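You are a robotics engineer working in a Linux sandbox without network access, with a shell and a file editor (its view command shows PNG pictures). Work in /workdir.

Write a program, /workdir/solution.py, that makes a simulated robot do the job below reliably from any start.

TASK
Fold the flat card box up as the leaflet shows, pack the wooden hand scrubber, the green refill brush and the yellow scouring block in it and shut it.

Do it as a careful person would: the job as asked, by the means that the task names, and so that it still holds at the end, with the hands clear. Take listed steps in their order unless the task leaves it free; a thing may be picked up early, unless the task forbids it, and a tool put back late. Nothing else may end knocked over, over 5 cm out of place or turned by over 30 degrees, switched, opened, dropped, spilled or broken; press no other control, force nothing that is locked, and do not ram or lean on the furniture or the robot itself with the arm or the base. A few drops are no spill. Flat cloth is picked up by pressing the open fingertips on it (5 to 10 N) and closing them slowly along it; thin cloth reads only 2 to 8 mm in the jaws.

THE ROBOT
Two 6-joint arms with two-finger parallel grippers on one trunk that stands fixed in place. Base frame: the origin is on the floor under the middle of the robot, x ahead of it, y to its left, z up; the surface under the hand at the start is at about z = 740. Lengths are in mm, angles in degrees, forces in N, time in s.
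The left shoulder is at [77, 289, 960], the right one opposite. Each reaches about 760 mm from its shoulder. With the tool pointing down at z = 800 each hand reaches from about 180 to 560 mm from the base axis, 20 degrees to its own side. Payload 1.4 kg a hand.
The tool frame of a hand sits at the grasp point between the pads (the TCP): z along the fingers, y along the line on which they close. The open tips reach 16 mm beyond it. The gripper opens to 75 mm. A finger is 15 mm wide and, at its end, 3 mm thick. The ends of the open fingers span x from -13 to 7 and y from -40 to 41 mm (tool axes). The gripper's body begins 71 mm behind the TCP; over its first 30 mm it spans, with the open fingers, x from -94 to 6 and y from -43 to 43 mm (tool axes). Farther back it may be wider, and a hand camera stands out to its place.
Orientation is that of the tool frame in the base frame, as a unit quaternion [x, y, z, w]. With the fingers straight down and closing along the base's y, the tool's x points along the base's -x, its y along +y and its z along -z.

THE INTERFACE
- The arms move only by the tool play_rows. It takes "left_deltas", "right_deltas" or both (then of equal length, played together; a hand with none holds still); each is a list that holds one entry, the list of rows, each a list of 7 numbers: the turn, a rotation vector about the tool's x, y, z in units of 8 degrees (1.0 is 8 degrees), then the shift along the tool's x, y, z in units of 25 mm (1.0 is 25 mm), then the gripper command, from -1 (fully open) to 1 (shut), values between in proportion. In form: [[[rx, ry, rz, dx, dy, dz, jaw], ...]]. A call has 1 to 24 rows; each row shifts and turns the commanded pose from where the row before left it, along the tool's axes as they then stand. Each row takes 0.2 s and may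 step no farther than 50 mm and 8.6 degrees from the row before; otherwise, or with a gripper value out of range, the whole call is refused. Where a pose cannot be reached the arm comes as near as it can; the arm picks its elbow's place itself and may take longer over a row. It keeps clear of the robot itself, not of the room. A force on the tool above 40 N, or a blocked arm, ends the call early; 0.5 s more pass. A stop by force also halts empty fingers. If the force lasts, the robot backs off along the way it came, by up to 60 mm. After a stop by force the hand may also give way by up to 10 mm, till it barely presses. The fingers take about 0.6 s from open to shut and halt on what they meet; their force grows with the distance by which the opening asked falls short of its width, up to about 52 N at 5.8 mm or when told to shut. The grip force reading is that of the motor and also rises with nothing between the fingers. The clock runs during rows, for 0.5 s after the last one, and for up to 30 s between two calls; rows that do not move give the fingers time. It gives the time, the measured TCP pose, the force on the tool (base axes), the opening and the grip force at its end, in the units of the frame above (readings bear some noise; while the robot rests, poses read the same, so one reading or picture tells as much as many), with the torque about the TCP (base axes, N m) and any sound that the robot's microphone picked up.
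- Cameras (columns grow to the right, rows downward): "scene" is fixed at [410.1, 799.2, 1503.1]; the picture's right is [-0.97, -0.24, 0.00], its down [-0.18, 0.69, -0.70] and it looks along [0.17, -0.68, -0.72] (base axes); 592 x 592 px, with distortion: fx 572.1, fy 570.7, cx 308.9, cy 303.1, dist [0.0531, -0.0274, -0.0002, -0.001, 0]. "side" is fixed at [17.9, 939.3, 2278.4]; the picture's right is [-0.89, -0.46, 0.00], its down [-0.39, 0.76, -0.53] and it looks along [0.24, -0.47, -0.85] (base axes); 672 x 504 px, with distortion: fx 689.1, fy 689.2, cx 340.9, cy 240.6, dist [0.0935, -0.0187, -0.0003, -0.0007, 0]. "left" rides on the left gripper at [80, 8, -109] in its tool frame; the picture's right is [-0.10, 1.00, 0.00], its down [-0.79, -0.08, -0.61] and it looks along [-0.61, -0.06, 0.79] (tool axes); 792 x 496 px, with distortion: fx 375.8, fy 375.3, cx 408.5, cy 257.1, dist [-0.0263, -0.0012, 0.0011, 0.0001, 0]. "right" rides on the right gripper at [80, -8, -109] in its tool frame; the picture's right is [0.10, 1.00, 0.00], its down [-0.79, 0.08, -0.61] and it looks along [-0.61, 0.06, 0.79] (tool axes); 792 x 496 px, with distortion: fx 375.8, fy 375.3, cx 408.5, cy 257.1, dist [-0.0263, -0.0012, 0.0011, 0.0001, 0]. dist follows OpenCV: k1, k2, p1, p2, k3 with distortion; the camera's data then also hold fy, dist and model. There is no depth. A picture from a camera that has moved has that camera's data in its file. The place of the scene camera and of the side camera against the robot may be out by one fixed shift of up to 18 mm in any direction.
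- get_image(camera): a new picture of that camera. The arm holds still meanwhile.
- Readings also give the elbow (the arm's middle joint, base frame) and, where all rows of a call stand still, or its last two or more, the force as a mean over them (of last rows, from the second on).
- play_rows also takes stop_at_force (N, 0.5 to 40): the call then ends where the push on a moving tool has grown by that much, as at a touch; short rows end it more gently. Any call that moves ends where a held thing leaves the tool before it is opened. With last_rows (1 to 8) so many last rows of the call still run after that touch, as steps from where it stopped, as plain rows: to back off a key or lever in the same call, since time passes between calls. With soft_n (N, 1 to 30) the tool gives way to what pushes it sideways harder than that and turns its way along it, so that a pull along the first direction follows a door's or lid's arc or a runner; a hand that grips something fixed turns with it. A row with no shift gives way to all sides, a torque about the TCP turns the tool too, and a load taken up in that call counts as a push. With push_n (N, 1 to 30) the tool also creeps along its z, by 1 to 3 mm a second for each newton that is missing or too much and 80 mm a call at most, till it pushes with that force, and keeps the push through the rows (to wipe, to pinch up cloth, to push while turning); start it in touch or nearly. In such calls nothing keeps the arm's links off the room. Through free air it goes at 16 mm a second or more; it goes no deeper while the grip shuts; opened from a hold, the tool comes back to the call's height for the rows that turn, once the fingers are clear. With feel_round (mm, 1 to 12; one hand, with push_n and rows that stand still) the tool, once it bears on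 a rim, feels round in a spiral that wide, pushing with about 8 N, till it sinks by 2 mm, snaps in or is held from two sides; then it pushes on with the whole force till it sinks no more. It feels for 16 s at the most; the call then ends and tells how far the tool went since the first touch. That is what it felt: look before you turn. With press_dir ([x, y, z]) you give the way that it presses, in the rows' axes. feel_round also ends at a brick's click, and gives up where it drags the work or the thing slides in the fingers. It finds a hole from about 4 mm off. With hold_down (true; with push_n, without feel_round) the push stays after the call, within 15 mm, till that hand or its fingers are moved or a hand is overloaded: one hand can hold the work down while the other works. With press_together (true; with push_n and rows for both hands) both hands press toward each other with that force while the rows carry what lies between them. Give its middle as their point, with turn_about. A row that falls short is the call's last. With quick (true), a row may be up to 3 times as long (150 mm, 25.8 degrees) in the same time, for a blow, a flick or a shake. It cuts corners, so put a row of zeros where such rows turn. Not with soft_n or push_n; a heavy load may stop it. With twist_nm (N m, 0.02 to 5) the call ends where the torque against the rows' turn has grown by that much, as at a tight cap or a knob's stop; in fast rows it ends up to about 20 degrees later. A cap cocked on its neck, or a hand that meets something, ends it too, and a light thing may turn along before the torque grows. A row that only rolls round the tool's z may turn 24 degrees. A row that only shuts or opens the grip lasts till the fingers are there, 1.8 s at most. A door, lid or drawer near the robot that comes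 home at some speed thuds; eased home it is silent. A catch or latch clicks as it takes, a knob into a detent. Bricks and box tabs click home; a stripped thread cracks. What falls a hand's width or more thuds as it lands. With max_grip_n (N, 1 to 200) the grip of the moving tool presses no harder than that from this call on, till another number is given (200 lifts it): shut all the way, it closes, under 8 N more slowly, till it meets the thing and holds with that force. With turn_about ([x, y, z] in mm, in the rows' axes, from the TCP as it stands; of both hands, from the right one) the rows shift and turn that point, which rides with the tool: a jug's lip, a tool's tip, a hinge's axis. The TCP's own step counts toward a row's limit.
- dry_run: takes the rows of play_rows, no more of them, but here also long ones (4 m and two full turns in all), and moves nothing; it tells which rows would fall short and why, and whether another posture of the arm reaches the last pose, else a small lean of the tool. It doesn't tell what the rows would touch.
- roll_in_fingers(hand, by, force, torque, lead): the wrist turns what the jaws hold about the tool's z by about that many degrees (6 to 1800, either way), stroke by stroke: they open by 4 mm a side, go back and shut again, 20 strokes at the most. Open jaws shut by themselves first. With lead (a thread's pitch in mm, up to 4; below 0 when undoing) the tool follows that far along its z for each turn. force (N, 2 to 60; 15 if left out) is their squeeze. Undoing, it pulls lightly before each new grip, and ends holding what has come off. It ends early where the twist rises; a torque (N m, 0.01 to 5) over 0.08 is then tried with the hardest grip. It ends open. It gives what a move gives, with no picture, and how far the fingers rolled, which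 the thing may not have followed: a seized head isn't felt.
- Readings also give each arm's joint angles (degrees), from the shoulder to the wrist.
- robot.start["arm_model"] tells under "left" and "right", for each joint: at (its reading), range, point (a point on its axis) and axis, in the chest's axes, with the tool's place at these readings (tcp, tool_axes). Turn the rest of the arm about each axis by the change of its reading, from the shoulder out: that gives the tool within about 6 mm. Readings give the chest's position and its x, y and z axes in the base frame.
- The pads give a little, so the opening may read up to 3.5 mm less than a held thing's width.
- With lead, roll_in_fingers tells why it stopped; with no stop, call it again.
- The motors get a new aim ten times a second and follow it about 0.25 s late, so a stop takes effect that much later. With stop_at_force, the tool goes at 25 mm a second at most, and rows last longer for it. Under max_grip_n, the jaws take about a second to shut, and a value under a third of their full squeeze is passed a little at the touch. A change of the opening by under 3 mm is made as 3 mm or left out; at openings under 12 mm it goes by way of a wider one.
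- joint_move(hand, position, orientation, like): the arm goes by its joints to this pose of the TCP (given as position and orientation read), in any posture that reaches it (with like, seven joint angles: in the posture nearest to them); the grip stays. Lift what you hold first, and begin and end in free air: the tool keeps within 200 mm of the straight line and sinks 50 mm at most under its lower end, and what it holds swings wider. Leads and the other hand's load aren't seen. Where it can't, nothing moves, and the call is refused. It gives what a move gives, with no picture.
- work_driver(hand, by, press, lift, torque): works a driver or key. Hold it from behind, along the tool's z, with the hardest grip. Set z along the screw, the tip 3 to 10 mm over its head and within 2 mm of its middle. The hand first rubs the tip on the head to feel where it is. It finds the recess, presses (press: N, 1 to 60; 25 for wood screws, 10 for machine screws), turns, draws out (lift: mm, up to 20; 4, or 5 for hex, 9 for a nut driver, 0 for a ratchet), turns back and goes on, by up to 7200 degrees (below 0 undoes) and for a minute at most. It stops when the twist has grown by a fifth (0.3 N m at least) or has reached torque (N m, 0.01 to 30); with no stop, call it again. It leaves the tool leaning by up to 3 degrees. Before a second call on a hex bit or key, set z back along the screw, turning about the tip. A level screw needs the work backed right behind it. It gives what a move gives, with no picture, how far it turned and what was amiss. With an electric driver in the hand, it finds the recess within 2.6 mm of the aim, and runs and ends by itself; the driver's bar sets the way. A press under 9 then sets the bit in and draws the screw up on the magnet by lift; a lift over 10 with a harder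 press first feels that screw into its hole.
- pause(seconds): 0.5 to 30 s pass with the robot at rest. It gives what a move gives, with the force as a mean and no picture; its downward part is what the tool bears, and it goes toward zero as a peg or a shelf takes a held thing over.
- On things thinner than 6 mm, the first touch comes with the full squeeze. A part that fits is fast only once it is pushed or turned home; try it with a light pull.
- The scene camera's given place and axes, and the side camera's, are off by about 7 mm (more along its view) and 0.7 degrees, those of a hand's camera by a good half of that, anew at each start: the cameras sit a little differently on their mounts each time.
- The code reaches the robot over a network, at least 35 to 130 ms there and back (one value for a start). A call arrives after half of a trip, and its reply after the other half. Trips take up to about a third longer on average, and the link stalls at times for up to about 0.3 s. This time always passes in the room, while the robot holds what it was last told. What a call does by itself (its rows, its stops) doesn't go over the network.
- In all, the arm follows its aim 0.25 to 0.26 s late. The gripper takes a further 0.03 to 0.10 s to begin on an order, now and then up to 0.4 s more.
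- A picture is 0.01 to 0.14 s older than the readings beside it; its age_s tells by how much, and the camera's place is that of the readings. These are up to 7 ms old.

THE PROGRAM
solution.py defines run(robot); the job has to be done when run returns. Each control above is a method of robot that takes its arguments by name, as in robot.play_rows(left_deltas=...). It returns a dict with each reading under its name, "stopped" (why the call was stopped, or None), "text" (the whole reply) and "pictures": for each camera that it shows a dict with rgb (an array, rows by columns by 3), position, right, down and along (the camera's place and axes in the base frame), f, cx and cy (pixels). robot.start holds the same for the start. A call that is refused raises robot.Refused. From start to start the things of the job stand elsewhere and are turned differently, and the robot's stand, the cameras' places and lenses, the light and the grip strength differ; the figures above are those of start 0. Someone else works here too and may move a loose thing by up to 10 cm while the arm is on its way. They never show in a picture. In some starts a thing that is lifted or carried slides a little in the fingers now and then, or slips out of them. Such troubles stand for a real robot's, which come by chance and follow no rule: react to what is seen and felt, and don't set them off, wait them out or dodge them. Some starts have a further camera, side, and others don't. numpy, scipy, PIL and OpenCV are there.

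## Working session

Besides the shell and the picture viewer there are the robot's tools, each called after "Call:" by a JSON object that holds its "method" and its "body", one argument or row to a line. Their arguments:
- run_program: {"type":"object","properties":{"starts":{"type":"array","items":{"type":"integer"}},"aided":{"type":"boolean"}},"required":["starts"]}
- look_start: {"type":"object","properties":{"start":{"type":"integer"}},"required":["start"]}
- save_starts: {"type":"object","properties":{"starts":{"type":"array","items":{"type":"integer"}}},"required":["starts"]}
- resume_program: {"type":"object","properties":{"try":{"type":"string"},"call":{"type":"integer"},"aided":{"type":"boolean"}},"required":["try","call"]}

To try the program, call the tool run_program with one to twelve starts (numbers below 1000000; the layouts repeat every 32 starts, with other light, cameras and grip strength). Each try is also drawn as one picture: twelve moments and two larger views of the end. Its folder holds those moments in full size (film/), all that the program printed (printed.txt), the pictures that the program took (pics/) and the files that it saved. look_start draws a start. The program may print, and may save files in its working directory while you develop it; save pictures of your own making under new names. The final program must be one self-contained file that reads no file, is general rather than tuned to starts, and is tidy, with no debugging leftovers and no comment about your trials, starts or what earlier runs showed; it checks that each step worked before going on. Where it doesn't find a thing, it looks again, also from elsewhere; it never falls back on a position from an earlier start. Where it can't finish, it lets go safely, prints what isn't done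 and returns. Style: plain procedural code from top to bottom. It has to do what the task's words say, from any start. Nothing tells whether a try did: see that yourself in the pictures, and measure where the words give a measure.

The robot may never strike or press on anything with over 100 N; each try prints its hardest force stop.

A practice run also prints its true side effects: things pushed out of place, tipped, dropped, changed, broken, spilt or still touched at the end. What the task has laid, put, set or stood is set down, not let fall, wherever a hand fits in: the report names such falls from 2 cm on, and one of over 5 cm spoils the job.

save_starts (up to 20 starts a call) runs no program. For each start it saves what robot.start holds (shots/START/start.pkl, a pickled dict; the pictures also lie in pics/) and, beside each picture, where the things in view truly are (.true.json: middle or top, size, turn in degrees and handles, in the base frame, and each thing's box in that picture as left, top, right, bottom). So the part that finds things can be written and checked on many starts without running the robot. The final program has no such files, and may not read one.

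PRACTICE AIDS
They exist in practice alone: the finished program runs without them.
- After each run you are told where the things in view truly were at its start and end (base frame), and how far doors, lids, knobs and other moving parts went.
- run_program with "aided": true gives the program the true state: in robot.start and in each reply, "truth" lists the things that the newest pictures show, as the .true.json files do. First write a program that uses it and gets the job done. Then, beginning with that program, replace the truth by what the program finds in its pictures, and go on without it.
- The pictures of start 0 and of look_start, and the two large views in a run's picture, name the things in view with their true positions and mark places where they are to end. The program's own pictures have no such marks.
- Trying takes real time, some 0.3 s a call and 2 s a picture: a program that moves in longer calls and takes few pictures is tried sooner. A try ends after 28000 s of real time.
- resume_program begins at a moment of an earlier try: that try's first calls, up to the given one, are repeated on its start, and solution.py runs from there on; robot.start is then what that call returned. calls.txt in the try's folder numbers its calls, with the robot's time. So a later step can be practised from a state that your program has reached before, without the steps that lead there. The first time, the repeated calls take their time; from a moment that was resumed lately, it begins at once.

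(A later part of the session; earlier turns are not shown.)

```bash
cd /workdir/dev; sed -n 330,570p d_fold.py; cat k_main.py
```

```text
    let_go(OTHER[h])


def unload(h):
    follow(h, joints(h, true_pose(h)[None]))


def seat_tabs(h, low, high):
    """Works the fingers down astride the two walls and squeezes them together at the foot; then strips them
    downward in a light grip, till the tabs are heard to click."""
    clicks, foot = S['clicks'], joints(h, low)
    for _ in range(3):
        for gap in (27, 22, 26, 20, 26, 20):
            above = (true_pose(h) - low)[2, 3]
            if above > 0 or opening(h) > 24:
                follow(h, [foot] * 3, [gap], load_for(h, foot, -np.clip(20 - .6 * above, 4, 12) * UP))
                show('down %d' % gap, h)
        unload(h)
        set_gap(h, 0)
        show('squeezed gap %.1f' % opening(h), h, TIP, h)
        if opening(h) < 5:
            break
        if S['clicks'] < clicks + 2:
            set_gap(h, 26)
            go(h, high, step=5, exact=True)
            send(h, [S[h]['command']] * 10, [0], max_grip_n=10)
            q = joints(h, true_pose(h))
            for force in (10, 20):
                follow(h, [q] * 4, load=load_for(h, q, -force * UP))
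                show('strip %d gap %.1f' % (force, opening(h)), h, TIP, h if force == 20 else None)
            unload(h)
        if S['clicks'] >= clicks + 2:
            S['box'].update(SEATED, **dict.fromkeys(SIDES, 90))
            S.update(seated=True, unsure=[], loose=set())
            break
        set_gap(h, 27)
    set_gap(h, 30)
    back_off(h, 65)


# ---------------------------------------------------------------- moving a panel, or the box, in a pinch

def pinch_poses(name, boxes, P):
    """The fingers on both faces of a panel. The parameters: the tips' distance from its crease, their place along
    the crease, the tool's lean along it, and which way round the hand is."""
    return (plane(name, boxes) @ shift(vec(P[..., 0], P[..., 1], 0)) @ rz(P[..., 2] - 90) @ rx(90)
            @ rz(180 * (P[..., 3] > 0)) @ shift(-TIP))


def plan_pinch(h, name, changes, radius=30, room=45, lean=55):
    boxes = stages(changes, np.r_[0, np.linspace(0, len(changes), 3 * len(changes) + 1)])
    gaps = np.r_[40, np.full(3 * len(changes) + 1, 3)]
    P, value = plan_stroke(h, lambda P: pinch_poses(name, boxes, P), gaps, boxes, (radius, -room, -lean, -1),
                           (radius, room, lean, 1), lambda P: (P[:, 1] / 150)**2 + (P[:, 2] / 120)**2, [name])
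    return value, h, name, P


def lead(h, name, P, changes):
    """Pinches a panel, takes it through these changes of the box and lets it go."""
    approach(h, pinch_poses(name, S['box'], P), 55, 40)
    go(h, pinch_poses(name, S['box'], P), exact=True)
    set_gap(h, 0)
    for change in changes:
        ends = pinch_poses(name, stages([change], [0, 1]), P)
        n = int(max(norm((ends[1] - ends[0])[:3, 3]) / 9, norm(turn_of(inv(ends[0]) @ ends[1])) / 3.5)) + 2
        boxes = stages([change], np.arange(1, n + 1) / n)
        for part in np.array_split(np.arange(n), n // 8 + 1):
            if opening(h) < 1:
                raise Setback(f'the {name} is not between the fingers')
            force = servo(h, pinch_poses(name, boxes, P)[part], most=6, gain=.6)
            S['box'] = {key: values[part[-1]] for key, values in boxes.items()}
            debug(' [%.0fN %.1f]' % (force, opening(h)), end='')
    show('led', h)
    unload(h)
    set_gap(h, 30)
    back_off(h, 55)


def standing_sides():
    return [name for name in SIDES if S['box'][name] > 55]


def plan_carry(changes, hands=HANDS):
    return max((plan_pinch(h, name, changes) for h in hands for name in standing_sides()), key=first)


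def carry(changes, h, name, P):
    park(OTHER[h])
    lead(h, name, P, changes)


def plan_upright(h, name, goal):
    return plan_pinch(h, name, [{name: goal}])


def set_upright(name, goal, *how):
    """Folding its ears leaves a side leaning outward."""
    S['unsure'] = [([name], ANGLES[14:25])]
    carry([{name: goal}], *how)


def placed(places):
    return state(dict(zip(PLACE, np.moveaxis(places, -1, 0))))


def route_to(goal):
    """The changes by which the box slides to this place, on a curve that keeps it clear."""
    start = np.array([S['box'][key] for key in PLACE])
    way = np.r_[goal[:2] - start[:2], wrap(goal[2] - start[2])]

    def places(bulge, n):
        t = np.arange(1, n + 1)[:, None] / n
        return start + t * way + sind(180 * t) * bulge[..., None, :]

    def score(bulge):
        room = np.minimum(box_room(placed(places(bulge, 12))), 18)
        return room.min(1) + room.mean(1) - norm(bulge) / 25

    bulge, _ = search(score, (-120, -120, -30), (120, 160, 30))
    debug('  route', start, goal, bulge, box_room(placed(places(bulge, 12))).round())
    return [dict(zip(PLACE, place)) for place in places(bulge, 4 if norm(bulge) > 15 or abs(way[2]) > 40 else 2)]


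def best_place(home, turns, judge, value):
    """The place near home that is judged best, or None if none beats the present one's value."""
    box, best, unit = S['box'], None, np.array([1, 2, .5])
    places = home + np.mgrid[-60:141:20, -60:201:20, -turns:turns + 1:8].reshape(3, -1).T
    places = places[box_room(placed(places)) > 12]
    for _ in range(10):
        if value > GOOD or not len(places):
            break
        place = places[norm((places - home) / unit).argmin()]
        places = places[norm((places - place) / unit) > 30]
        S['box'] = placed(place)
        judged, S['box'] = judge(), box
        debug('  place', place, round(judged, 2))
        if judged > value + .1:
            best, value = place, judged
    return best


def drag(goal):
    """Presses the open fingertips on the flat blank and slides it, without turning it."""
    way = (goal - blank_pose()[:3, 3]) * [1, 1, 0]
    t = np.linspace(0, 1, int(norm(way) / 30) + 2)[:, None]

    def poses(P):
        return shift(t * way) @ blank_pose() @ shift(vec(P[..., 0], P[..., 1], CARD)) @ rz(P[..., 2]) @ DOWN @ shift(-TIP)

    P, value, h = max([(*plan_stroke(h, poses, 75, None, (-45, -40, -180), (45, 120, 180),
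                                     lambda P: (norm(P[:, :2] - [0, 40]) / 150)**2), h) for h in HANDS], key=lambda plan: plan[1])
    debug('  drag', h, way, P, round(value, 2))
    if value < POOR:
        raise Setback('no hand can move the box from where it is')
    park(OTHER[h])
    approach(h, poses(P)[0], 70, 75)
    path, force = poses(P), -12 * UP
    go(h, backed(path[0], 5), exact=True)
    go(h, path[0], step=2, force=force)
    for T in [*path[1:], path[-1]]:
        q = line(h, T, 5)
        follow(h, q, load=load_for(h, q, force))
        force = force + .1 * (T - true_pose(h))[:3, 3] * [1, 1, 0]
    slid = true_pose(h) - path[0]
    S['box'].update(x=S['box']['x'] + slid[0, 3], y=S['box']['y'] + slid[1, 3])
    go(h, true_pose(h))
    back_off(h, 70)
    look()


def relocate(home, judge, value):
    """Slides the box to where the next stroke can be made: by a side wall, with a new grip where one won't do."""
    if not standing_sides():
        goal = best_place((470, max(S['box']['y'], 130), S['box']['yaw']), 0, judge, value)
        return goal is not None and drag(goal)
    goal = best_place(home, 24, judge, value)
    changes = [] if goal is None else route_to(goal)
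    while changes:
        plans = []
        for n in range(len(changes), 0, -1):
            plans.append((*plan_carry(changes[:n]), n))
            if plans[-1][0] > GOOD:
                break
        value, h, name, P, n = max(plans, key=first)
        debug('  carry', h, name, P, n, round(value, 2))
        if value < POOR:
            raise Setback('no hand can move the box from where it is')
        carry(changes[:n], h, name, P)
        changes = changes[n:]
        look()


# ---------------------------------------------------------------- the back wall and the lid's flap

TIPPING = [{'tip': 92, 'back wall': 92}, {'tip': 35, 'back wall': 35}]
LID_UNSURE = [([name], ANGLES[:25]) for name in ('back wall', 'lid', 'lid flap')]
CREASING = [{'back wall': 45, 'lid': 25}, {'lid': 58}, {'back wall': 38, 'lid': 15, 'lid flap': 95}]
CREASED = {'back wall': 39, 'lid': 30, 'lid flap': 45}


def plan_tipping(h, *_):
    return plan_carry(TIPPING, [h])


def tip_tray(_, __, *how):
    """Folds the back wall by tipping the tray onto it; the lid stays flat on the table for its wings' sake."""
    S['unsure'] = [(['tip', 'back wall'], ANGLES[:15])]
    carry(TIPPING, *how)


def plan_lowering(h, *_):
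    """The tray is laid down only where the lid can be shut."""
    value, *how = plan_carry([{'tip': 0}], [h])
    if value > POOR:
        box, S['box'] = S['box'], state({'tip': 0, **CREASED})
        value, S['box'] = min(value, max(plan_shut(h)[0] for h in HANDS)), box
    return value, *how


def lower_tray(_, __, *how):
    S['unsure'] = [(['tip'], np.array([0, S['box']['tip']]))]
    carry([{'tip': 0}], *how)


def plan_flap(h, name, _):
    value, _, _, P = plan_pinch(h, name, CREASING, 18, 30, 40)
    boxes = stages(CREASING, np.arange(0, 3.1, .5))
    work = swept_balls(h, pinch_poses(name, boxes, P), 20)
    spot, held = plan_hold(OTHER[h], work, boxes, (-50, -40), (50, 30)) if value > POOR else (None, 0)
    return value + held, h, P, spot


def fold_flap(name, _, h, P, spot):
    """Creases lid and flap only so far that the flap will press on the inner wall and keep the lid shut."""
    hold(OTHER[h], spot)
    S['unsure'] = LID_UNSURE
    lead(h, name, P, CREASING + [{'back wall': 45, 'lid': 25, 'lid flap': 50}])
    S['box'].update(CREASED)
    let_go(OTHER[h])


# ---------------------------------------------------------------- the job

def withdraw():
    """Takes the load off both hands, frees the fingers and backs them off."""
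    for h in sorted(HANDS, key=lambda h: 'holds' in S[h]):
        S[h].pop('holds', None)
        try:
            unload(h)
            if opening(h) > 1:
                set_gap(h, min(opening(h) + 20, 75))
            if apply(true_pose(h), TIP)[2] < TABLE + 110 or clearance(h, S[h]['q'], opening(h)) < 30:
                back_off(h, 70)
        except Setback as setback:
            print(setback)


def work(names, plan, act, goal, home, done):
    """Works on these creases till done(name, tries) holds for each, looking after every stroke. Where the arms
    can't do any of them as the box lies, it is moved toward home; a crease that springs back is bent farther."""
    tries, attempts, goals = dict.fromkeys(names, 0), dict.fromkeys(names, 0), dict.fromkeys(names, goal)

    def choose():
        plans = []
        for name in left:
            plans += [(*plan(h, name, goals[name]), name) for h in HANDS]
            if max(plans, key=first)[0] > GOOD:
                break
        return max(plans, key=first)

    for _ in range(2 * len(names) + 8):
        left = sorted((name for name in names if not done(name, tries[name])), key=attempts.get)
        if not left:
            return
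        name, S['attempt'] = left[0], attempts[left[0]]
        try:
            value, *how, name = choose()
            if value < GOOD:
                debug('  in place', name, round(value, 2))
                relocate(home, lambda: choose()[0], value)
                value, *how, name = choose()
            if value < POOR:
                raise Setback(f'the {name} is out of reach')
            debug('==', name, goals[name], *[a for a in how if np.size(a) < 9], round(value, 2))
            S['attempt'] = attempts[name]
            act(name, goals[name], *how)
            tries[name] += 1
            look()
            if goal > 100 and S['box'][name] > 60:
                goals[name] = min(goals[name] + 6, 168)
        except Setback as setback:
            print(setback)
            withdraw()
            look()
        attempts[name] += 1
    if not all(done(name, tries[name]) for name in left):
        raise Setback(f'the {" and the ".join(left)} could not be folded')


def reaches(angle):
    """The test that a crease has got so far; one that springs back each time is let off a little."""
    return lambda name, tries: S['box'][name] > angle - 4 * min(max(tries - 1, 0), 3)


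def pack_all():
    for _ in range(12):
        left = [name for name in ITEMS if name not in S['packed']]
        if not left:
            return
        try:
            pack_next(next((name for name in left if best_grasp(name, S[name])[0] > GOOD), left[0]))
        except Setback as setback:
            print(setback)
            withdraw()
            look()
            work(['lid'], plan_shut, lambda *_: None, 0, LID_HOME, lambda _, tries: tries)
    raise Setback(f'the {" and the ".join(left)} could not be packed')


EAR_HOME, FRONT_HOME, TIP_HOME = (405, 100, -95), (380, 100, 0), (390, 110, -35)
WING_HOME, LID_HOME = (290, 110, -100), (390, 110, -8)
STEPS = [
    ('folding the sides up', lambda: work(SIDES, plan_side, fold_side, 151, EAR_HOME, reaches(78))),
    ('folding the ears in', lambda: work(EARS, plan_ear, fold_ear, 160, EAR_HOME, reaches(72))),
    ('setting the sides upright', lambda: work(SIDES, plan_upright, set_upright, 93, EAR_HOME, lambda name, tries: tries or S['box'][name] > 83)),
    ('rolling the front wall', lambda: work(['front wall'], plan_front, fold_front, 0, FRONT_HOME, lambda *_: S['seated'])),
    ('folding the back wall', lambda: work(['back wall'], plan_tipping, tip_tray, 0, TIP_HOME, reaches(22))),
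    ('folding the wings in', lambda: work(WINGS, plan_side, fold_side, 160, WING_HOME, reaches(86))),
    ('laying the tray down', lambda: work(['base'], plan_lowering, lower_tray, 0, LID_HOME, lambda *_: not S['box']['tip'])),
    ('folding the flap in', lambda: work(['lid flap'], plan_flap, fold_flap, 0, LID_HOME, reaches(28))),
    ('packing', pack_all),
    ('shutting the lid', lambda: work(['lid'], plan_shut, shut_lid, 0, LID_HOME, reaches(82)))]


def run(robot):
    done = 0
    try:
        done = debug_resume(robot) if RESUME else start_up(robot) or checkpoint('0') or 0
        for _, step in STEPS[done:STOP]:
            step()
            done += 1
            checkpoint(str(done))
    except Setback as setback:
        print(f'{setback}. Not done:', ', '.join(name for name, _ in STEPS[done:]))
        withdraw()
    for h in HANDS:
        park(h)
```

```bash
cd /workdir/dev; cat j_look.py e_pack.py f_shut.py harness.py mock2.py mk0.py cl.py draw.py
```

```text
# ---------------------------------------------------------------- keeping track of the box

ANGLES = np.arange(0, 113, 4)
LOOKS = [(-10, 30, 0, 340), (-30, 15, 50, 400), (10, 40, -50, 400)]


def track(views, box):
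    """Fits the box to the views; the creases just worked are searched over their whole range. Gives the state and
    the share of its silhouette that was found."""
    place = dict(x=12, y=12, yaw=5)
    box = fit_box(views, box, place, reaches=(20, 14, 10, 7))[0]
    for names, angles in S['unsure']:
        box = scan_angles(views, box, names, angles)
    loose = {name: 5 for name in sorted(S['loose']) if box[name] != 0}
    box, _, _, found = fit_box(views, box, {**place, **loose}, reaches=(10, 7, 5, 4, 4))
    if box['tip']:
        box['tip'] = box['back wall'] = (box['tip'] + box['back wall']) / 2
    return box, sum(f.sum() for f in found) / (sum(len(f) for f in found) + 1)


def look():
    """Finds the box anew with both hands' cameras, from other places if need be."""
    S['loose'].update(name for names, _ in S['unsure'] for name in names)
    shown = [(S['box'], S['loose'] | {'base'})]
    shown += [(with_angles(S['box'], names, angle), names) for names, angles in S['unsure'] for angle in angles[[0, -1]]]
    points = np.vstack([apply(T, RIM[name]) for box, names in shown for name, T in panel_poses(box).items() if name in names])
    for wanted in LOOKS:
        left = viewpoint('left', points, wanted)
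        right = viewpoint('right', points, wanted, arm_balls('left', left, 75))
        travel('right', right, 0)
        travel('left', left, 0)
        views = [take_view(h) for h in HANDS]
        debug_views(views, True)
        box, share = track(views, S['box'])
        if share < .7:
            box, share = max((box, share), track(views, locate_box(views, S['box'], 125, 40)), key=lambda pair: pair[1])
        debug_box('look %.2f' % share, box)
        if share > .55:
            S.update(box=box, unsure=[])
            return
    raise Setback('the box is not to be seen as it should be')


def approach(h, T, distance, gap):
    """Goes to within this distance of a pose and makes sure from there that the box is where it was."""
    travel(h, joints(h, stand_off(h, T, distance)), gap)
    view = take_view(h)
    box, _, _, (found,) = fit_box([view], S['box'], dict(x=4, y=4, yaw=2))
    debug_views([view], None)
    debug_box('glance %s %d/%d' % (h, found.sum(), len(found)), box, False)
    if len(found) > 25 and found.mean() < .3 or norm((blank_pose(box) - blank_pose())[:3, 3]) > 12:
        raise Setback('the box has moved')
    S['box'] = box


# ---------------------------------------------------------------- packing

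def item_poses(name, lies, P):
    """The grasp where the thing lies and where it is to go. The parameters: the tool's lean along the thing and
    across it, and its roll at either place, which for a thing that is not round is one of two."""
    width, _, place, yaw = ITEMS[name]
    rolls = P[..., 2:] if 'brush' in name else 180. * (np.abs(P[..., 2:]) > 90)
    height = 7 + np.abs(P[..., :1]) / 12 + width * np.abs(sind(P[..., 1:2])) / 3
    grasp = shift(height * UP) @ ry(P[..., 0]) @ rx(P[..., 1]) @ DOWN @ shift(-TIP + [0, 0, 3])
    return lies @ rz(rolls[..., 0]) @ grasp, blank_pose() @ shift([*place, CARD]) @ rz(yaw + rolls[..., 1]) @ grasp


def plan_item(h, name, lies):
    def poses(P):
        take, put = item_poses(name, lies, P)
        return np.concatenate([take, shift(35 * UP) @ take, shift(75 * UP) @ put, put], -3)

    P, value = plan_stroke(h, poses, ITEMS[name][0] + np.array([24, 24, 0, 10]), None, (-45, -12, -180, -180),
                           (45, 12, 180, 180), lambda P: (P[:, 0] / 80)**2 + (P[:, 1] / 20)**2, ['tray'])
    return value, h, P


def shove_poses(name, goal, P):
    """The shut fingertips behind a thing, and where they have pushed it to the goal. The parameters: leans and roll."""
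    lies = S[name]
    way = (goal - lies[:3, 3]) / norm(goal - lies[:3, 3])
    half = (ITEMS[name][1] @ lies[:3, :3].T @ way).max()
    behind = half + 12 + np.maximum(P[..., :2] @ way[:2], 0)[..., None] / 4
    points = np.concatenate([lies[:3, 3] - behind * way, goal - (behind - 10) * way], -2)
    return shift(points + 10 * UP) @ leaning(P) @ shift(-TIP)


def plan_shove(h, name, goal):
    P, value = plan_stroke(h, lambda P: shove_poses(name, goal, P), 0, None, (-55, -55, -180), (55, 55, 180),
                           lambda P: (norm(P[:, :2]) / 90)**2, ['tray'])
    return value, h, P


def shove(name, goal, h, P):
    start, end = shove_poses(name, goal, P[None])
    park(OTHER[h])
    travel(h, joints(h, stand_off(h, shift(25 * UP) @ start, 25)), 0)
    go(h, shift(25 * UP) @ start, exact=True)
    go(h, start, exact=True)
    go(h, end, step=6)
    show('shoved', h, TIP, h)
    go(h, shift(35 * UP) @ between(end, start, .1))


def grips(h, name):
    return abs(opening(h) - ITEMS[name][0]) < 9


def set_down(h, name, T):
    """Lowers the held thing till it bears on something, and lets it go."""
    go(h, shift(6 * UP) @ T, step=10, exact=True)
    go(h, T, step=2, force=-2.5 * UP)
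    show('set down, gap %.1f' % opening(h), h)
    if not grips(h, name) or (true_pose(h) - T)[2, 3] > 24:
        go(h, shift(60 * UP) @ T)
        raise Setback(f'the {name} could not be set down')
    go(h, true_pose(h))
    set_gap(h, ITEMS[name][0] + 14)
    go(h, shift(65 * UP) @ T)


def pack(name, _, h, P):
    """Takes a thing into the box; if the box is not ready for it, it goes back where it lay."""
    park(OTHER[h])
    travel(h, joints(h, stand_off(h, item_poses(name, S[name], P)[0], 50)), 75)
    share, lies = spot_item(take_view(h), name)
    debug('  glance at', name, round(share, 2), share and (lies - S[name])[:2, 3], share and turn_of(lies @ inv(S[name]))[2])
    if share > .8:
        turned = 0 if 'brush' in name else wrap(2 * turn_of(lies @ inv(S[name]))[2]) / 2
        moved, S[name] = norm((lies - S[name])[:3, 3]), shift((lies - S[name])[:3, 3]) @ S[name] @ rz(turned)
        if moved > 15 or abs(turned) > 12:
            raise Setback(f'the {name} has moved')
    take, put = item_poses(name, S[name], P)
    go(h, shift(25 * UP) @ take, gap=min(ITEMS[name][0] + 28, 75), exact=True)
    go(h, take, exact=True)
    send(h, [S[h]['command']] * 10, [0], max_grip_n=15)
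    show('grip %.1f' % opening(h), h)
    if not grips(h, name):
        raise Setback(f'the {name} is not between the fingers')
    try:
        go(h, shift(35 * UP) @ take)
        for T in (shift(70 * UP) @ between(take, put, .3), shift(75 * UP) @ put):
            travel(h, joints(h, T))
            if not grips(h, name):
                S[name] = shift(apply(true_pose(h), TIP) * [1, 1, 0] + TABLE * UP)
                raise Setback(f'the {name} has slipped from the fingers')
        approach(h, T, 0, None)
        put = item_poses(name, S[name], P)[1]
        go(h, shift(70 * UP) @ put, exact=True)
        set_down(h, name, put)
    except Setback:
        if grips(h, name):
            travel(h, joints(h, shift(35 * UP) @ take))
            set_down(h, name, take)
        raise
    show('packed', h, TIP, h)
    S['packed'][name] = S[name][:3, 3]


def best_grasp(name, lies):
    return max((plan_item(h, name, lies) for h in HANDS), key=first)


def pack_next(name):
    """Packs a thing. One that no hand can take as it lies is first shoved to where a packed one lay."""
    find_item(name)
    value, h, P = best_grasp(name, S[name])
    debug('== pack', name, h, P, round(value, 2))
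    x, y, _ = apply(inv(blank_pose()), S[name][:3, 3])
    if abs(x) < 90 and abs(y) < 70 and value < GOOD:
        S['packed'][name] = None
        return
    goals = [goal for goal in S['packed'].values() if goal is not None and 30 < norm(goal - S[name][:3, 3]) < 220]
    for goal in sorted(goals, key=lambda goal: norm(goal - S[name][:3, 3])) * bool(value < GOOD):
        if best_grasp(name, shift(goal - S[name][:3, 3]) @ S[name])[0] > max(value + .3, -1.2):
            shoving, *how = max((plan_shove(h, name, goal) for h in HANDS), key=first)
            debug('  shove', how, round(shoving, 2))
            if shoving > POOR:
                shove(name, goal, *how)
                S[name] = shift(goal - S[name][:3, 3]) @ S[name]
                return
    if value < POOR:
        raise Setback(f'no hand can take the {name} into the box')
    pack(name, None, h, P)


# ---------------------------------------------------------------- shutting the lid

ASTRIDE = 56  # opening with one fingertip on the lid and one behind the back wall
SHUTTING = [{'back wall': 90, 'lid': 45}, {'lid': 62}, {'lid flap': 80}, {'lid': 64, 'lid flap': 106}, {'lid': 76},
            {'lid': 90, 'lid flap': 90}]


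def astride_poses(P, k):
    """The parameters: lean along the crease, which finger, place along the crease."""
    box = stages(SHUTTING, k)
    tilt = np.degrees(np.arccos(np.clip((1 + 50 * sind(box['lid'])) / (ASTRIDE + 1.2), 0, 1)))
    tilt = np.where(np.asarray(k) < 2, np.interp(k, [0, 2], [55, 38]), tilt)
    return pusher('lid', face('lid', box, 50, P[..., 2], .5), tilt, P[..., 0], P[..., 1], -ASTRIDE / 2 - 1.2)


def tuck_poses(P, k):
    """The parameters: lean along the crease, which way round the hand is, place along the crease, tilt."""
    points = face('lid flap', stages(SHUTTING, k), 28, P[..., 2], np.interp(k, [2, 4], [1, 2.4]))
    return pusher('lid', points, P[..., 3], P[..., 0], P[..., 1], 0)


def plan_shut(h, *_):
    """This hand lowers the lid; the other one backs the front wall and then tucks the flap in."""
    k, late = np.array([0, 1, 2, 5.]), np.array([2, 3, 4, 5.])
    P, value = plan_stroke(h, lambda P: astride_poses(P, k), ASTRIDE, stages(SHUTTING, k), (-20, -1, -15), (20, 1, 15),
                           lambda P: (P[:, 0] / 40)**2 + (P[:, 2] / 60)**2)
    if value < POOR:
        return value, h
    work = swept_balls(h, astride_poses(P, k), ASTRIDE, -8 * outward('lid') - 5 * UP)
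    Q, tuck = plan_stroke(OTHER[h], lambda Q: tuck_poses(Q, late), 0, stages(SHUTTING, late), (-30, -1, -15, -50),
                          (30, 1, 15, -20), lambda Q: (((Q - [0, 0, 0, -30]) / 60)**2).sum(1), other=work)
    spot, held = plan_hold(OTHER[h], work, stages(SHUTTING, [0, 1, 1.5, 2]), (-10, -86), (10, -86), (0, -86), height=0)
    return value + tuck + held / 2, h, P, Q, spot


def press_lid(h, P, finger, ks, force, most):
    for k in ks:
        force = push(h, astride_poses(P, k), plane('lid', stages(SHUTTING, k))[:, :3, 2], force, most=most, point=finger)
        debug(' [k%.1f %.1fN]' % (k[-1], force), end='')
    show('lid', h, finger, OTHER[h])


def tuck_flap(h, P, Q, finger):
    """The other hand bends the flap in and takes the lid down with it, while this one backs the box."""
    g, out, start = OTHER[h], outward('lid'), tuck_poses(Q, 2)
    travel(g, joints(g, stand_off(g, start, 50)), 0)
    go(g, backed(start, 5), exact=True)
    force, (backing, _) = 0, split_load(h, S[h]['q'], S[h]['load'], finger)
    for k in np.linspace(2, 5, 37)[1:].reshape(-1, 3):
        slid = shift(out * (out @ (apply(true_pose(h), finger) - apply(astride_poses(P, k[0]), finger))))
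        ways = -plane('lid', stages(SHUTTING, k))[:, :3, 0]
        before, force = force, push(g, slid @ tuck_poses(Q, k), ways, force, most=11)
        path = joints(h, astride_poses(P, k))
        backing = backing - (force - before) * (ways[-1] @ out) * out
        follow(h, path, load=load_for(h, path, backing, finger), tail=1)
        give = np.radians(jacobian(h, path[-1], finger)[:3] @ load_for(h, path[-1], np.eye(3), finger).T)
        backing = backing + .5 * np.linalg.solve(give, lag(h, path[-1], finger))
        show('k%.2f %.1fN back %s' % (k[-1], force, blank_pose()[:3, :3].T @ backing), g, TIP, g if k[-1] in (3, 4, 5) else None)


def shut_lid(_, __, h, P, Q, spot):
    g, out = OTHER[h], outward('lid')
    finger = TIP - [0, (ASTRIDE / 2 + 1.2) * np.sign(P[1]), 0]
    hold(g, spot, force=14)
    behind = shift(-15 * plane('lid')[:3, 2])
    approach(h, behind @ astride_poses(P, 0), 40, ASTRIDE)
    S['unsure'] = LID_UNSURE
    go(h, behind @ astride_poses(P, 0), exact=True)
    go(h, astride_poses(P, 0), step=5)
    press_lid(h, P, finger, np.linspace(0, 2, 25)[1:].reshape(-1, 4), 1, 9)
    let_go(g)
    tuck_flap(h, P, Q, finger)
    path = joints(h, astride_poses(P, np.array([5.1, 5.2])))
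    follow(h, path, load=load_for(h, path, -5 * UP - 2 * out, finger))
    go(g, shift(10 * UP - 10 * out) @ true_pose(g), step=4)
    go(g, shift(70 * UP) @ true_pose(g))
    press_lid(h, P, finger, np.linspace(5.2, 6, 9)[1:].reshape(-1, 2), 5, 12)
    back_off(h, 50)
    S['box'].update({'back wall': 89, 'lid': 91, 'lid flap': 88})

import os, pickle, time, builtins
np.set_printoptions(suppress=True, linewidth=200, precision=1)
MOCK = os.getcwd() == '/tmp/mock'; T0 = time.time(); TRUTH = {}; COUNT = [0]
def debug(*a, **k):
    if MOCK: return builtins.print(*a, **k)
    with open('log.txt', 'a') as f: builtins.print(*a, **k, file=f)
def print(*a): debug('PRINT', *a)
def debug_reply():
    r = S['reply']
    if r.get('heard') or r['stopped'] or 'out of reach' in r['text']:
        debug('  ODD', r.get('heard'), r['stopped'], [l[:150] for l in r['text'].split('\n') if 'out of reach' in l])
        if r['stopped'] and 'held thing' not in r['stopped']:
            import traceback
            debug('     ', [f.name for f in traceback.extract_stack()[-7:-2]], *[(np.delete(r[h + '_joint angles'], 2), r[h + '_wrist_force']) for h in HANDS])
def take_picture(camera):
    g = S['robot'].get_image(camera=camera); listen(g)
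    if TRUTH.get('t') != S['reply']['t']: TRUTH.clear()
    TRUTH.update({t['name']: t for t in g.get('truth', [])}, t=S['reply']['t'])
    return g['pictures'][camera]
def saved(): return {k: v for k, v in S.items() if k not in ('robot', 'reply')}
def checkpoint(name):
    r = S['robot'].pause(seconds=.5); read(r)
    pickle.dump(saved(), open(f'ck_{name}.pkl', 'wb')); debug('CHECKPOINT', name, r['t'], 'real %.0f' % (time.time() - T0), 'cpu %.0f' % time.process_time())
def debug_resume(robot):
    S.update(pickle.load(open('/workdir/runs/%s/ck_%d.pkl' % RESUME, 'rb'))); S['robot'] = robot; S.setdefault('attempt', 0)
    if MOCK: robot.mock_sync(S)
    read(robot.start)
    return RESUME[1]
SHORT = {'left side':'LS','right side':'RS','left front ear':'LF','right front ear':'RF','left back ear':'LB','right back ear':'RB','front wall':'FW','wall top':'WT','inner wall':'IW','back wall':'BW','lid':'LID','lid flap':'FL','left lid wing':'LW','right lid wing':'RW'}
def true_box(T, box):
    now = {n: T['flat card box ' + n]['now'] for n in SHORT if 'flat card box ' + n in T}
    seen = {n: T[k]['centre'] for n in PANELS for k in ['flat card box' + (' ' + n) * (n != 'base')] if k in T}
    if len(seen) < 3: return None, now
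    K = PLACE + ('tip',) * bool(box['tip']); x0 = np.array([box[k] for k in K], float)
    def f(x):
        Ps = panel_poses({**box, **now, **dict(zip(K, x))})
        return np.concatenate([apply(Ps[n], [*(np.min(PANELS[n][3], 0) + np.max(PANELS[n][3], 0)) / 2, 1.5]) - c for n, c in seen.items()] + [(x - x0) * .01])
    return dict(zip(K, least_squares(f, x0, loss='soft_l1').x)), now
def debug_box(tag, box, angles=True):
    p, now = true_box(TRUTH, box)
    o = '  #%d %s at %.0f %.0f %.0f' % (COUNT[0], tag, *[box[k] for k in PLACE])
    if p: o += ' err %s' % np.array([box[k] - p[k] for k in p])
    if angles: o += ' ' + ' '.join('%s=%.0f' % (SHORT[n], box[n]) + ('(%.0f)' % now[n] if n in now and abs(now[n] - box[n]) > 2.5 else '') for n in SHORT if abs(box[n]) > .5 or abs(now.get(n, 0)) > 2.5)
    debug(o)
def debug_views(views, worked):
    COUNT[0] += 1
    if MOCK: return
    V = [dict({k: x for k, x in v.items() if k not in ('rgb', 'light', 'warm', 'tone', 'open')}, png=cv2.imencode('.png', v['rgb'])[1]) for v in views]
    pickle.dump(dict(S={k: v for k, v in saved().items() if k != 'clutter'}, views=V, worked=worked, truth=dict(TRUTH)), open('v%03d.pkl' % COUNT[0], 'wb'))
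def show(tag, h=None, tip=TIP, cam=None):
    o = '    ' + tag
    if cam and SHOWS and not MOCK:
        pic = take_picture(cam); COUNT[0] += 1
        cv2.imwrite('s%03d_%s.png' % (COUNT[0], tag.split()[0]), pic['rgb'][..., ::-1])
        p, now = true_box(TRUTH, S['box'])
        if p: o += ' err %s' % np.array([S['box'][k] - p[k] for k in p])
        o += ' ' + ' '.join('%s=%.0f' % (SHORT[n], v) for n, v in now.items() if abs(v - S['box'][n]) > 2.5)
    if h: o += ' tip %s F %s' % (apply(inv(blank_pose()) @ true_pose(h), tip).round(1), (blank_pose()[:3, :3].T @ np.array(S['reply'][h + '_wrist_force'])).round(0))
    debug(o)
# mock2.py RUN STEP : kinematic dry test of the steps after a checkpoint, every stroke assumed to work
import sys,os,time
sys.path.insert(0,'/workdir/dev')
from mock import Mock
os.makedirs('/tmp/mock',exist_ok=True); os.chdir('/tmp/mock')
g={}; exec(open(os.environ.get('SOL','/workdir/solution.py')).read(),g); S=g['S']
g['RESUME']=(sys.argv[1],int(sys.argv[2])); g['SHOWS']=0; g['STOP']=None
g['show']=lambda *a,**k:None; g['checkpoint']=lambda n:print('CHECK',n,'cpu %.0f'%time.process_time(),'rows',m.rows)
dbg=g['debug']; g['debug']=lambda *a,**k:None if k else dbg(*a)
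m=Mock(int(sys.argv[1].split('start')[1]),g)
held=[0]
pr=m.play_rows
def play(**k):
    r=pr(**k)
    for h in g['HANDS']:
        if h+'_deltas' in k: r[h+'_finger_gap']=max(r[h+'_finger_gap'],held[0])
    return r
m.play_rows=play
def wrap(name,gap=0,after=None):
    f=g[name]
    def w(*a,**k):
        held[0]=gap(*a) if callable(gap) else gap
        try: r=f(*a,**k)
        finally: held[0]=0
        if after: after(*a)
        return r
    g[name]=w
def look():
    S['loose'].update(n for names,_ in S['unsure'] for n in names); S['unsure']=[]
    for h in g['HANDS']: g['park'](h)
g['look']=look
g['approach']=lambda h,T,d,gap:g['travel'](h,g['joints'](h,g['stand_off'](h,T,d)),gap)
g['find_item']=lambda *a:[]; g['spot_item']=lambda *a:(0,None); g['take_view']=lambda h:None
wrap('lead',2); wrap('pack',lambda name,*a:g['ITEMS'][name][0])
wrap('fold_side',0,lambda name,*a:S['box'].update({name:88}))
wrap('fold_ear',0,lambda name,*a:S['box'].update({name:89,g['PANELS'][name][0]:74}))
wrap('seat_tabs',9,lambda *a:(S['box'].update(g['SEATED']),S.update(seated=True)))
g['run'](m)
# synthetic checkpoints 0 for all layouts, from the start pictures and the truth
exec(open('/workdir/dev/off.py').read())
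import os
from vlib import truth, boxpose
ims=[]
for n in range(32):
    st=pickle.load(open(f'/workdir/shots/{n}/start.pkl','rb')); T=truth(n)
    S.update(attempt=0,clicks=0,clutter=[],edge=0,loose=set(),unsure=[],seated=False,packed={})
    for h in HANDS: S[h]=dict(cal=np.zeros(12),load=np.zeros(6),gap=75)
    read(st)
    for h in HANDS: S[h].update(command=S[h]['q'],mount=inv(read_pose(h))@camera_pose(st['pictures'][h]))
    x,y,yaw=boxpose(T); S['box']=dict(FLAT,tip=0.,x=x,y=y,yaw=np.degrees(yaw))
    for name in ITEMS: S[name]=shift([*T[name]['centre'][:2],744])@rz(T[name]['yaw'])
    views=[make_view(p,camera_pose(p)) for p in st['pictures'].values()]
    survey(views)
    seen=np.zeros(GRID.shape[:2],bool)
    for v in views[:]:
        if v['rgb'].shape[1]<790: seen|=sample(v['open'],pixels(v,GRID))>.99
    bare=(S['clutter'][0][1]>0); bare=distance_transform_edt(~bare)<=1.01
    near=distance_transform_edt(~footprint(S['box']))*5
    bare|=(distance_transform_edt(seen)<4)&(GRID[...,0]<640)&(np.abs(GRID[...,1])<450); bare|=near<22
    C=np.array([S[k][:3,3] for k in ITEMS]); u=np.linalg.svd(C-C.mean(0))[2][0]
    t=T.get('grey order tray'); F=shift([*t['centre'][:2],740])@rz(t['yaw']) if t else shift(C.mean(0))@rz(atand(u[1],u[0])+90)
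    X=np.abs(apply(inv(F),GRID)); bare&=~((X[...,0]<66)&(X[...,1]<144))
    low=np.min([norm(GRID-S[name][:3,3]) for name in ITEMS],0)<140
    S['clutter']=[(height,np.maximum(distance_transform_edt(free)*5-5,0)) for height,free in ((26,bare),(60,bare|low))]
    os.makedirs(f'/workdir/runs/syn_start{n}',exist_ok=True)
    pickle.dump({k:v for k,v in S.items() if k!='reply'},open(f'/workdir/runs/syn_start{n}/ck_0.pkl','wb'))
    a,b=[c[1]>0 for c in S['clutter']]
    im=np.zeros(a.shape+(3,),np.uint8); im[b]=(0,120,200); im[a]=(90,90,90); im[footprint(S['box'])]=(255,255,255); im[GRID[...,0]<S['edge']]//=2
    im=np.ascontiguousarray(im[::-1,::-1]); cv2.putText(im,'%d e%d'%(n,S['edge']),(4,16),0,.5,(0,255,0),1); ims.append(im)
cv2.imwrite('/tmp/maps.png',np.vstack([np.hstack(ims[i:i+6]+[ims[0]*0]*(6-len(ims[i:i+6]))) for i in range(0,32,6)]))
# cl.py ck.pkl ... : draws the clutter maps
exec(open('/workdir/dev/off.py').read())
ims=[]
for f in sys.argv[1:]:
    S.update(pickle.load(open(f,'rb')))
    a,b=[c[1]>0 for c in S['clutter']]
    im=np.zeros(a.shape+(3,),np.uint8); im[b]=(0,120,200); im[a]=(90,90,90); im[footprint(S['box'])]=(255,255,255); im[GRID[...,0]<S['edge']]//=2
    im=cv2.resize(im[::-1,::-1],None,fx=2,fy=2,interpolation=0); cv2.putText(im,f.split('/')[-2]+' edge %d'%S['edge'],(4,16),0,.55,(0,255,0),1); ims.append(im)
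sheet(ims,3,542)
def overlay(view,box,pose=None):
    v=dict(view,pose=view['pose'] if pose is None else pose)
    im=(255*(v['rgb'][...,::-1]/255.)**.75).astype(np.uint8); im[v['open']<.5]//=2; im=np.ascontiguousarray(im)
    _,_,X,ac,outer=box_edges(v,box)
    for p,o in zip(pixels(v,X),outer): cv2.circle(im,(int(p[0]*8),int(p[1]*8)),10,(0,0,255) if o else (255,255,0),-1,cv2.LINE_AA,3)
    return im
def sheet(ims,cols=3,w=600,path='/tmp/a.png'):
    ims=[cv2.resize(i,(w,int(i.shape[0]*w/i.shape[1])),interpolation=cv2.INTER_AREA) for i in ims]
    h=max(i.shape[0] for i in ims); W=np.zeros((h*((len(ims)+cols-1)//cols),w*min(cols,len(ims)),3),np.uint8)
    for k,im in enumerate(ims): W[k//cols*h:k//cols*h+im.shape[0],k%cols*w:k%cols*w+w]=im
    cv2.imwrite(path,W)
```

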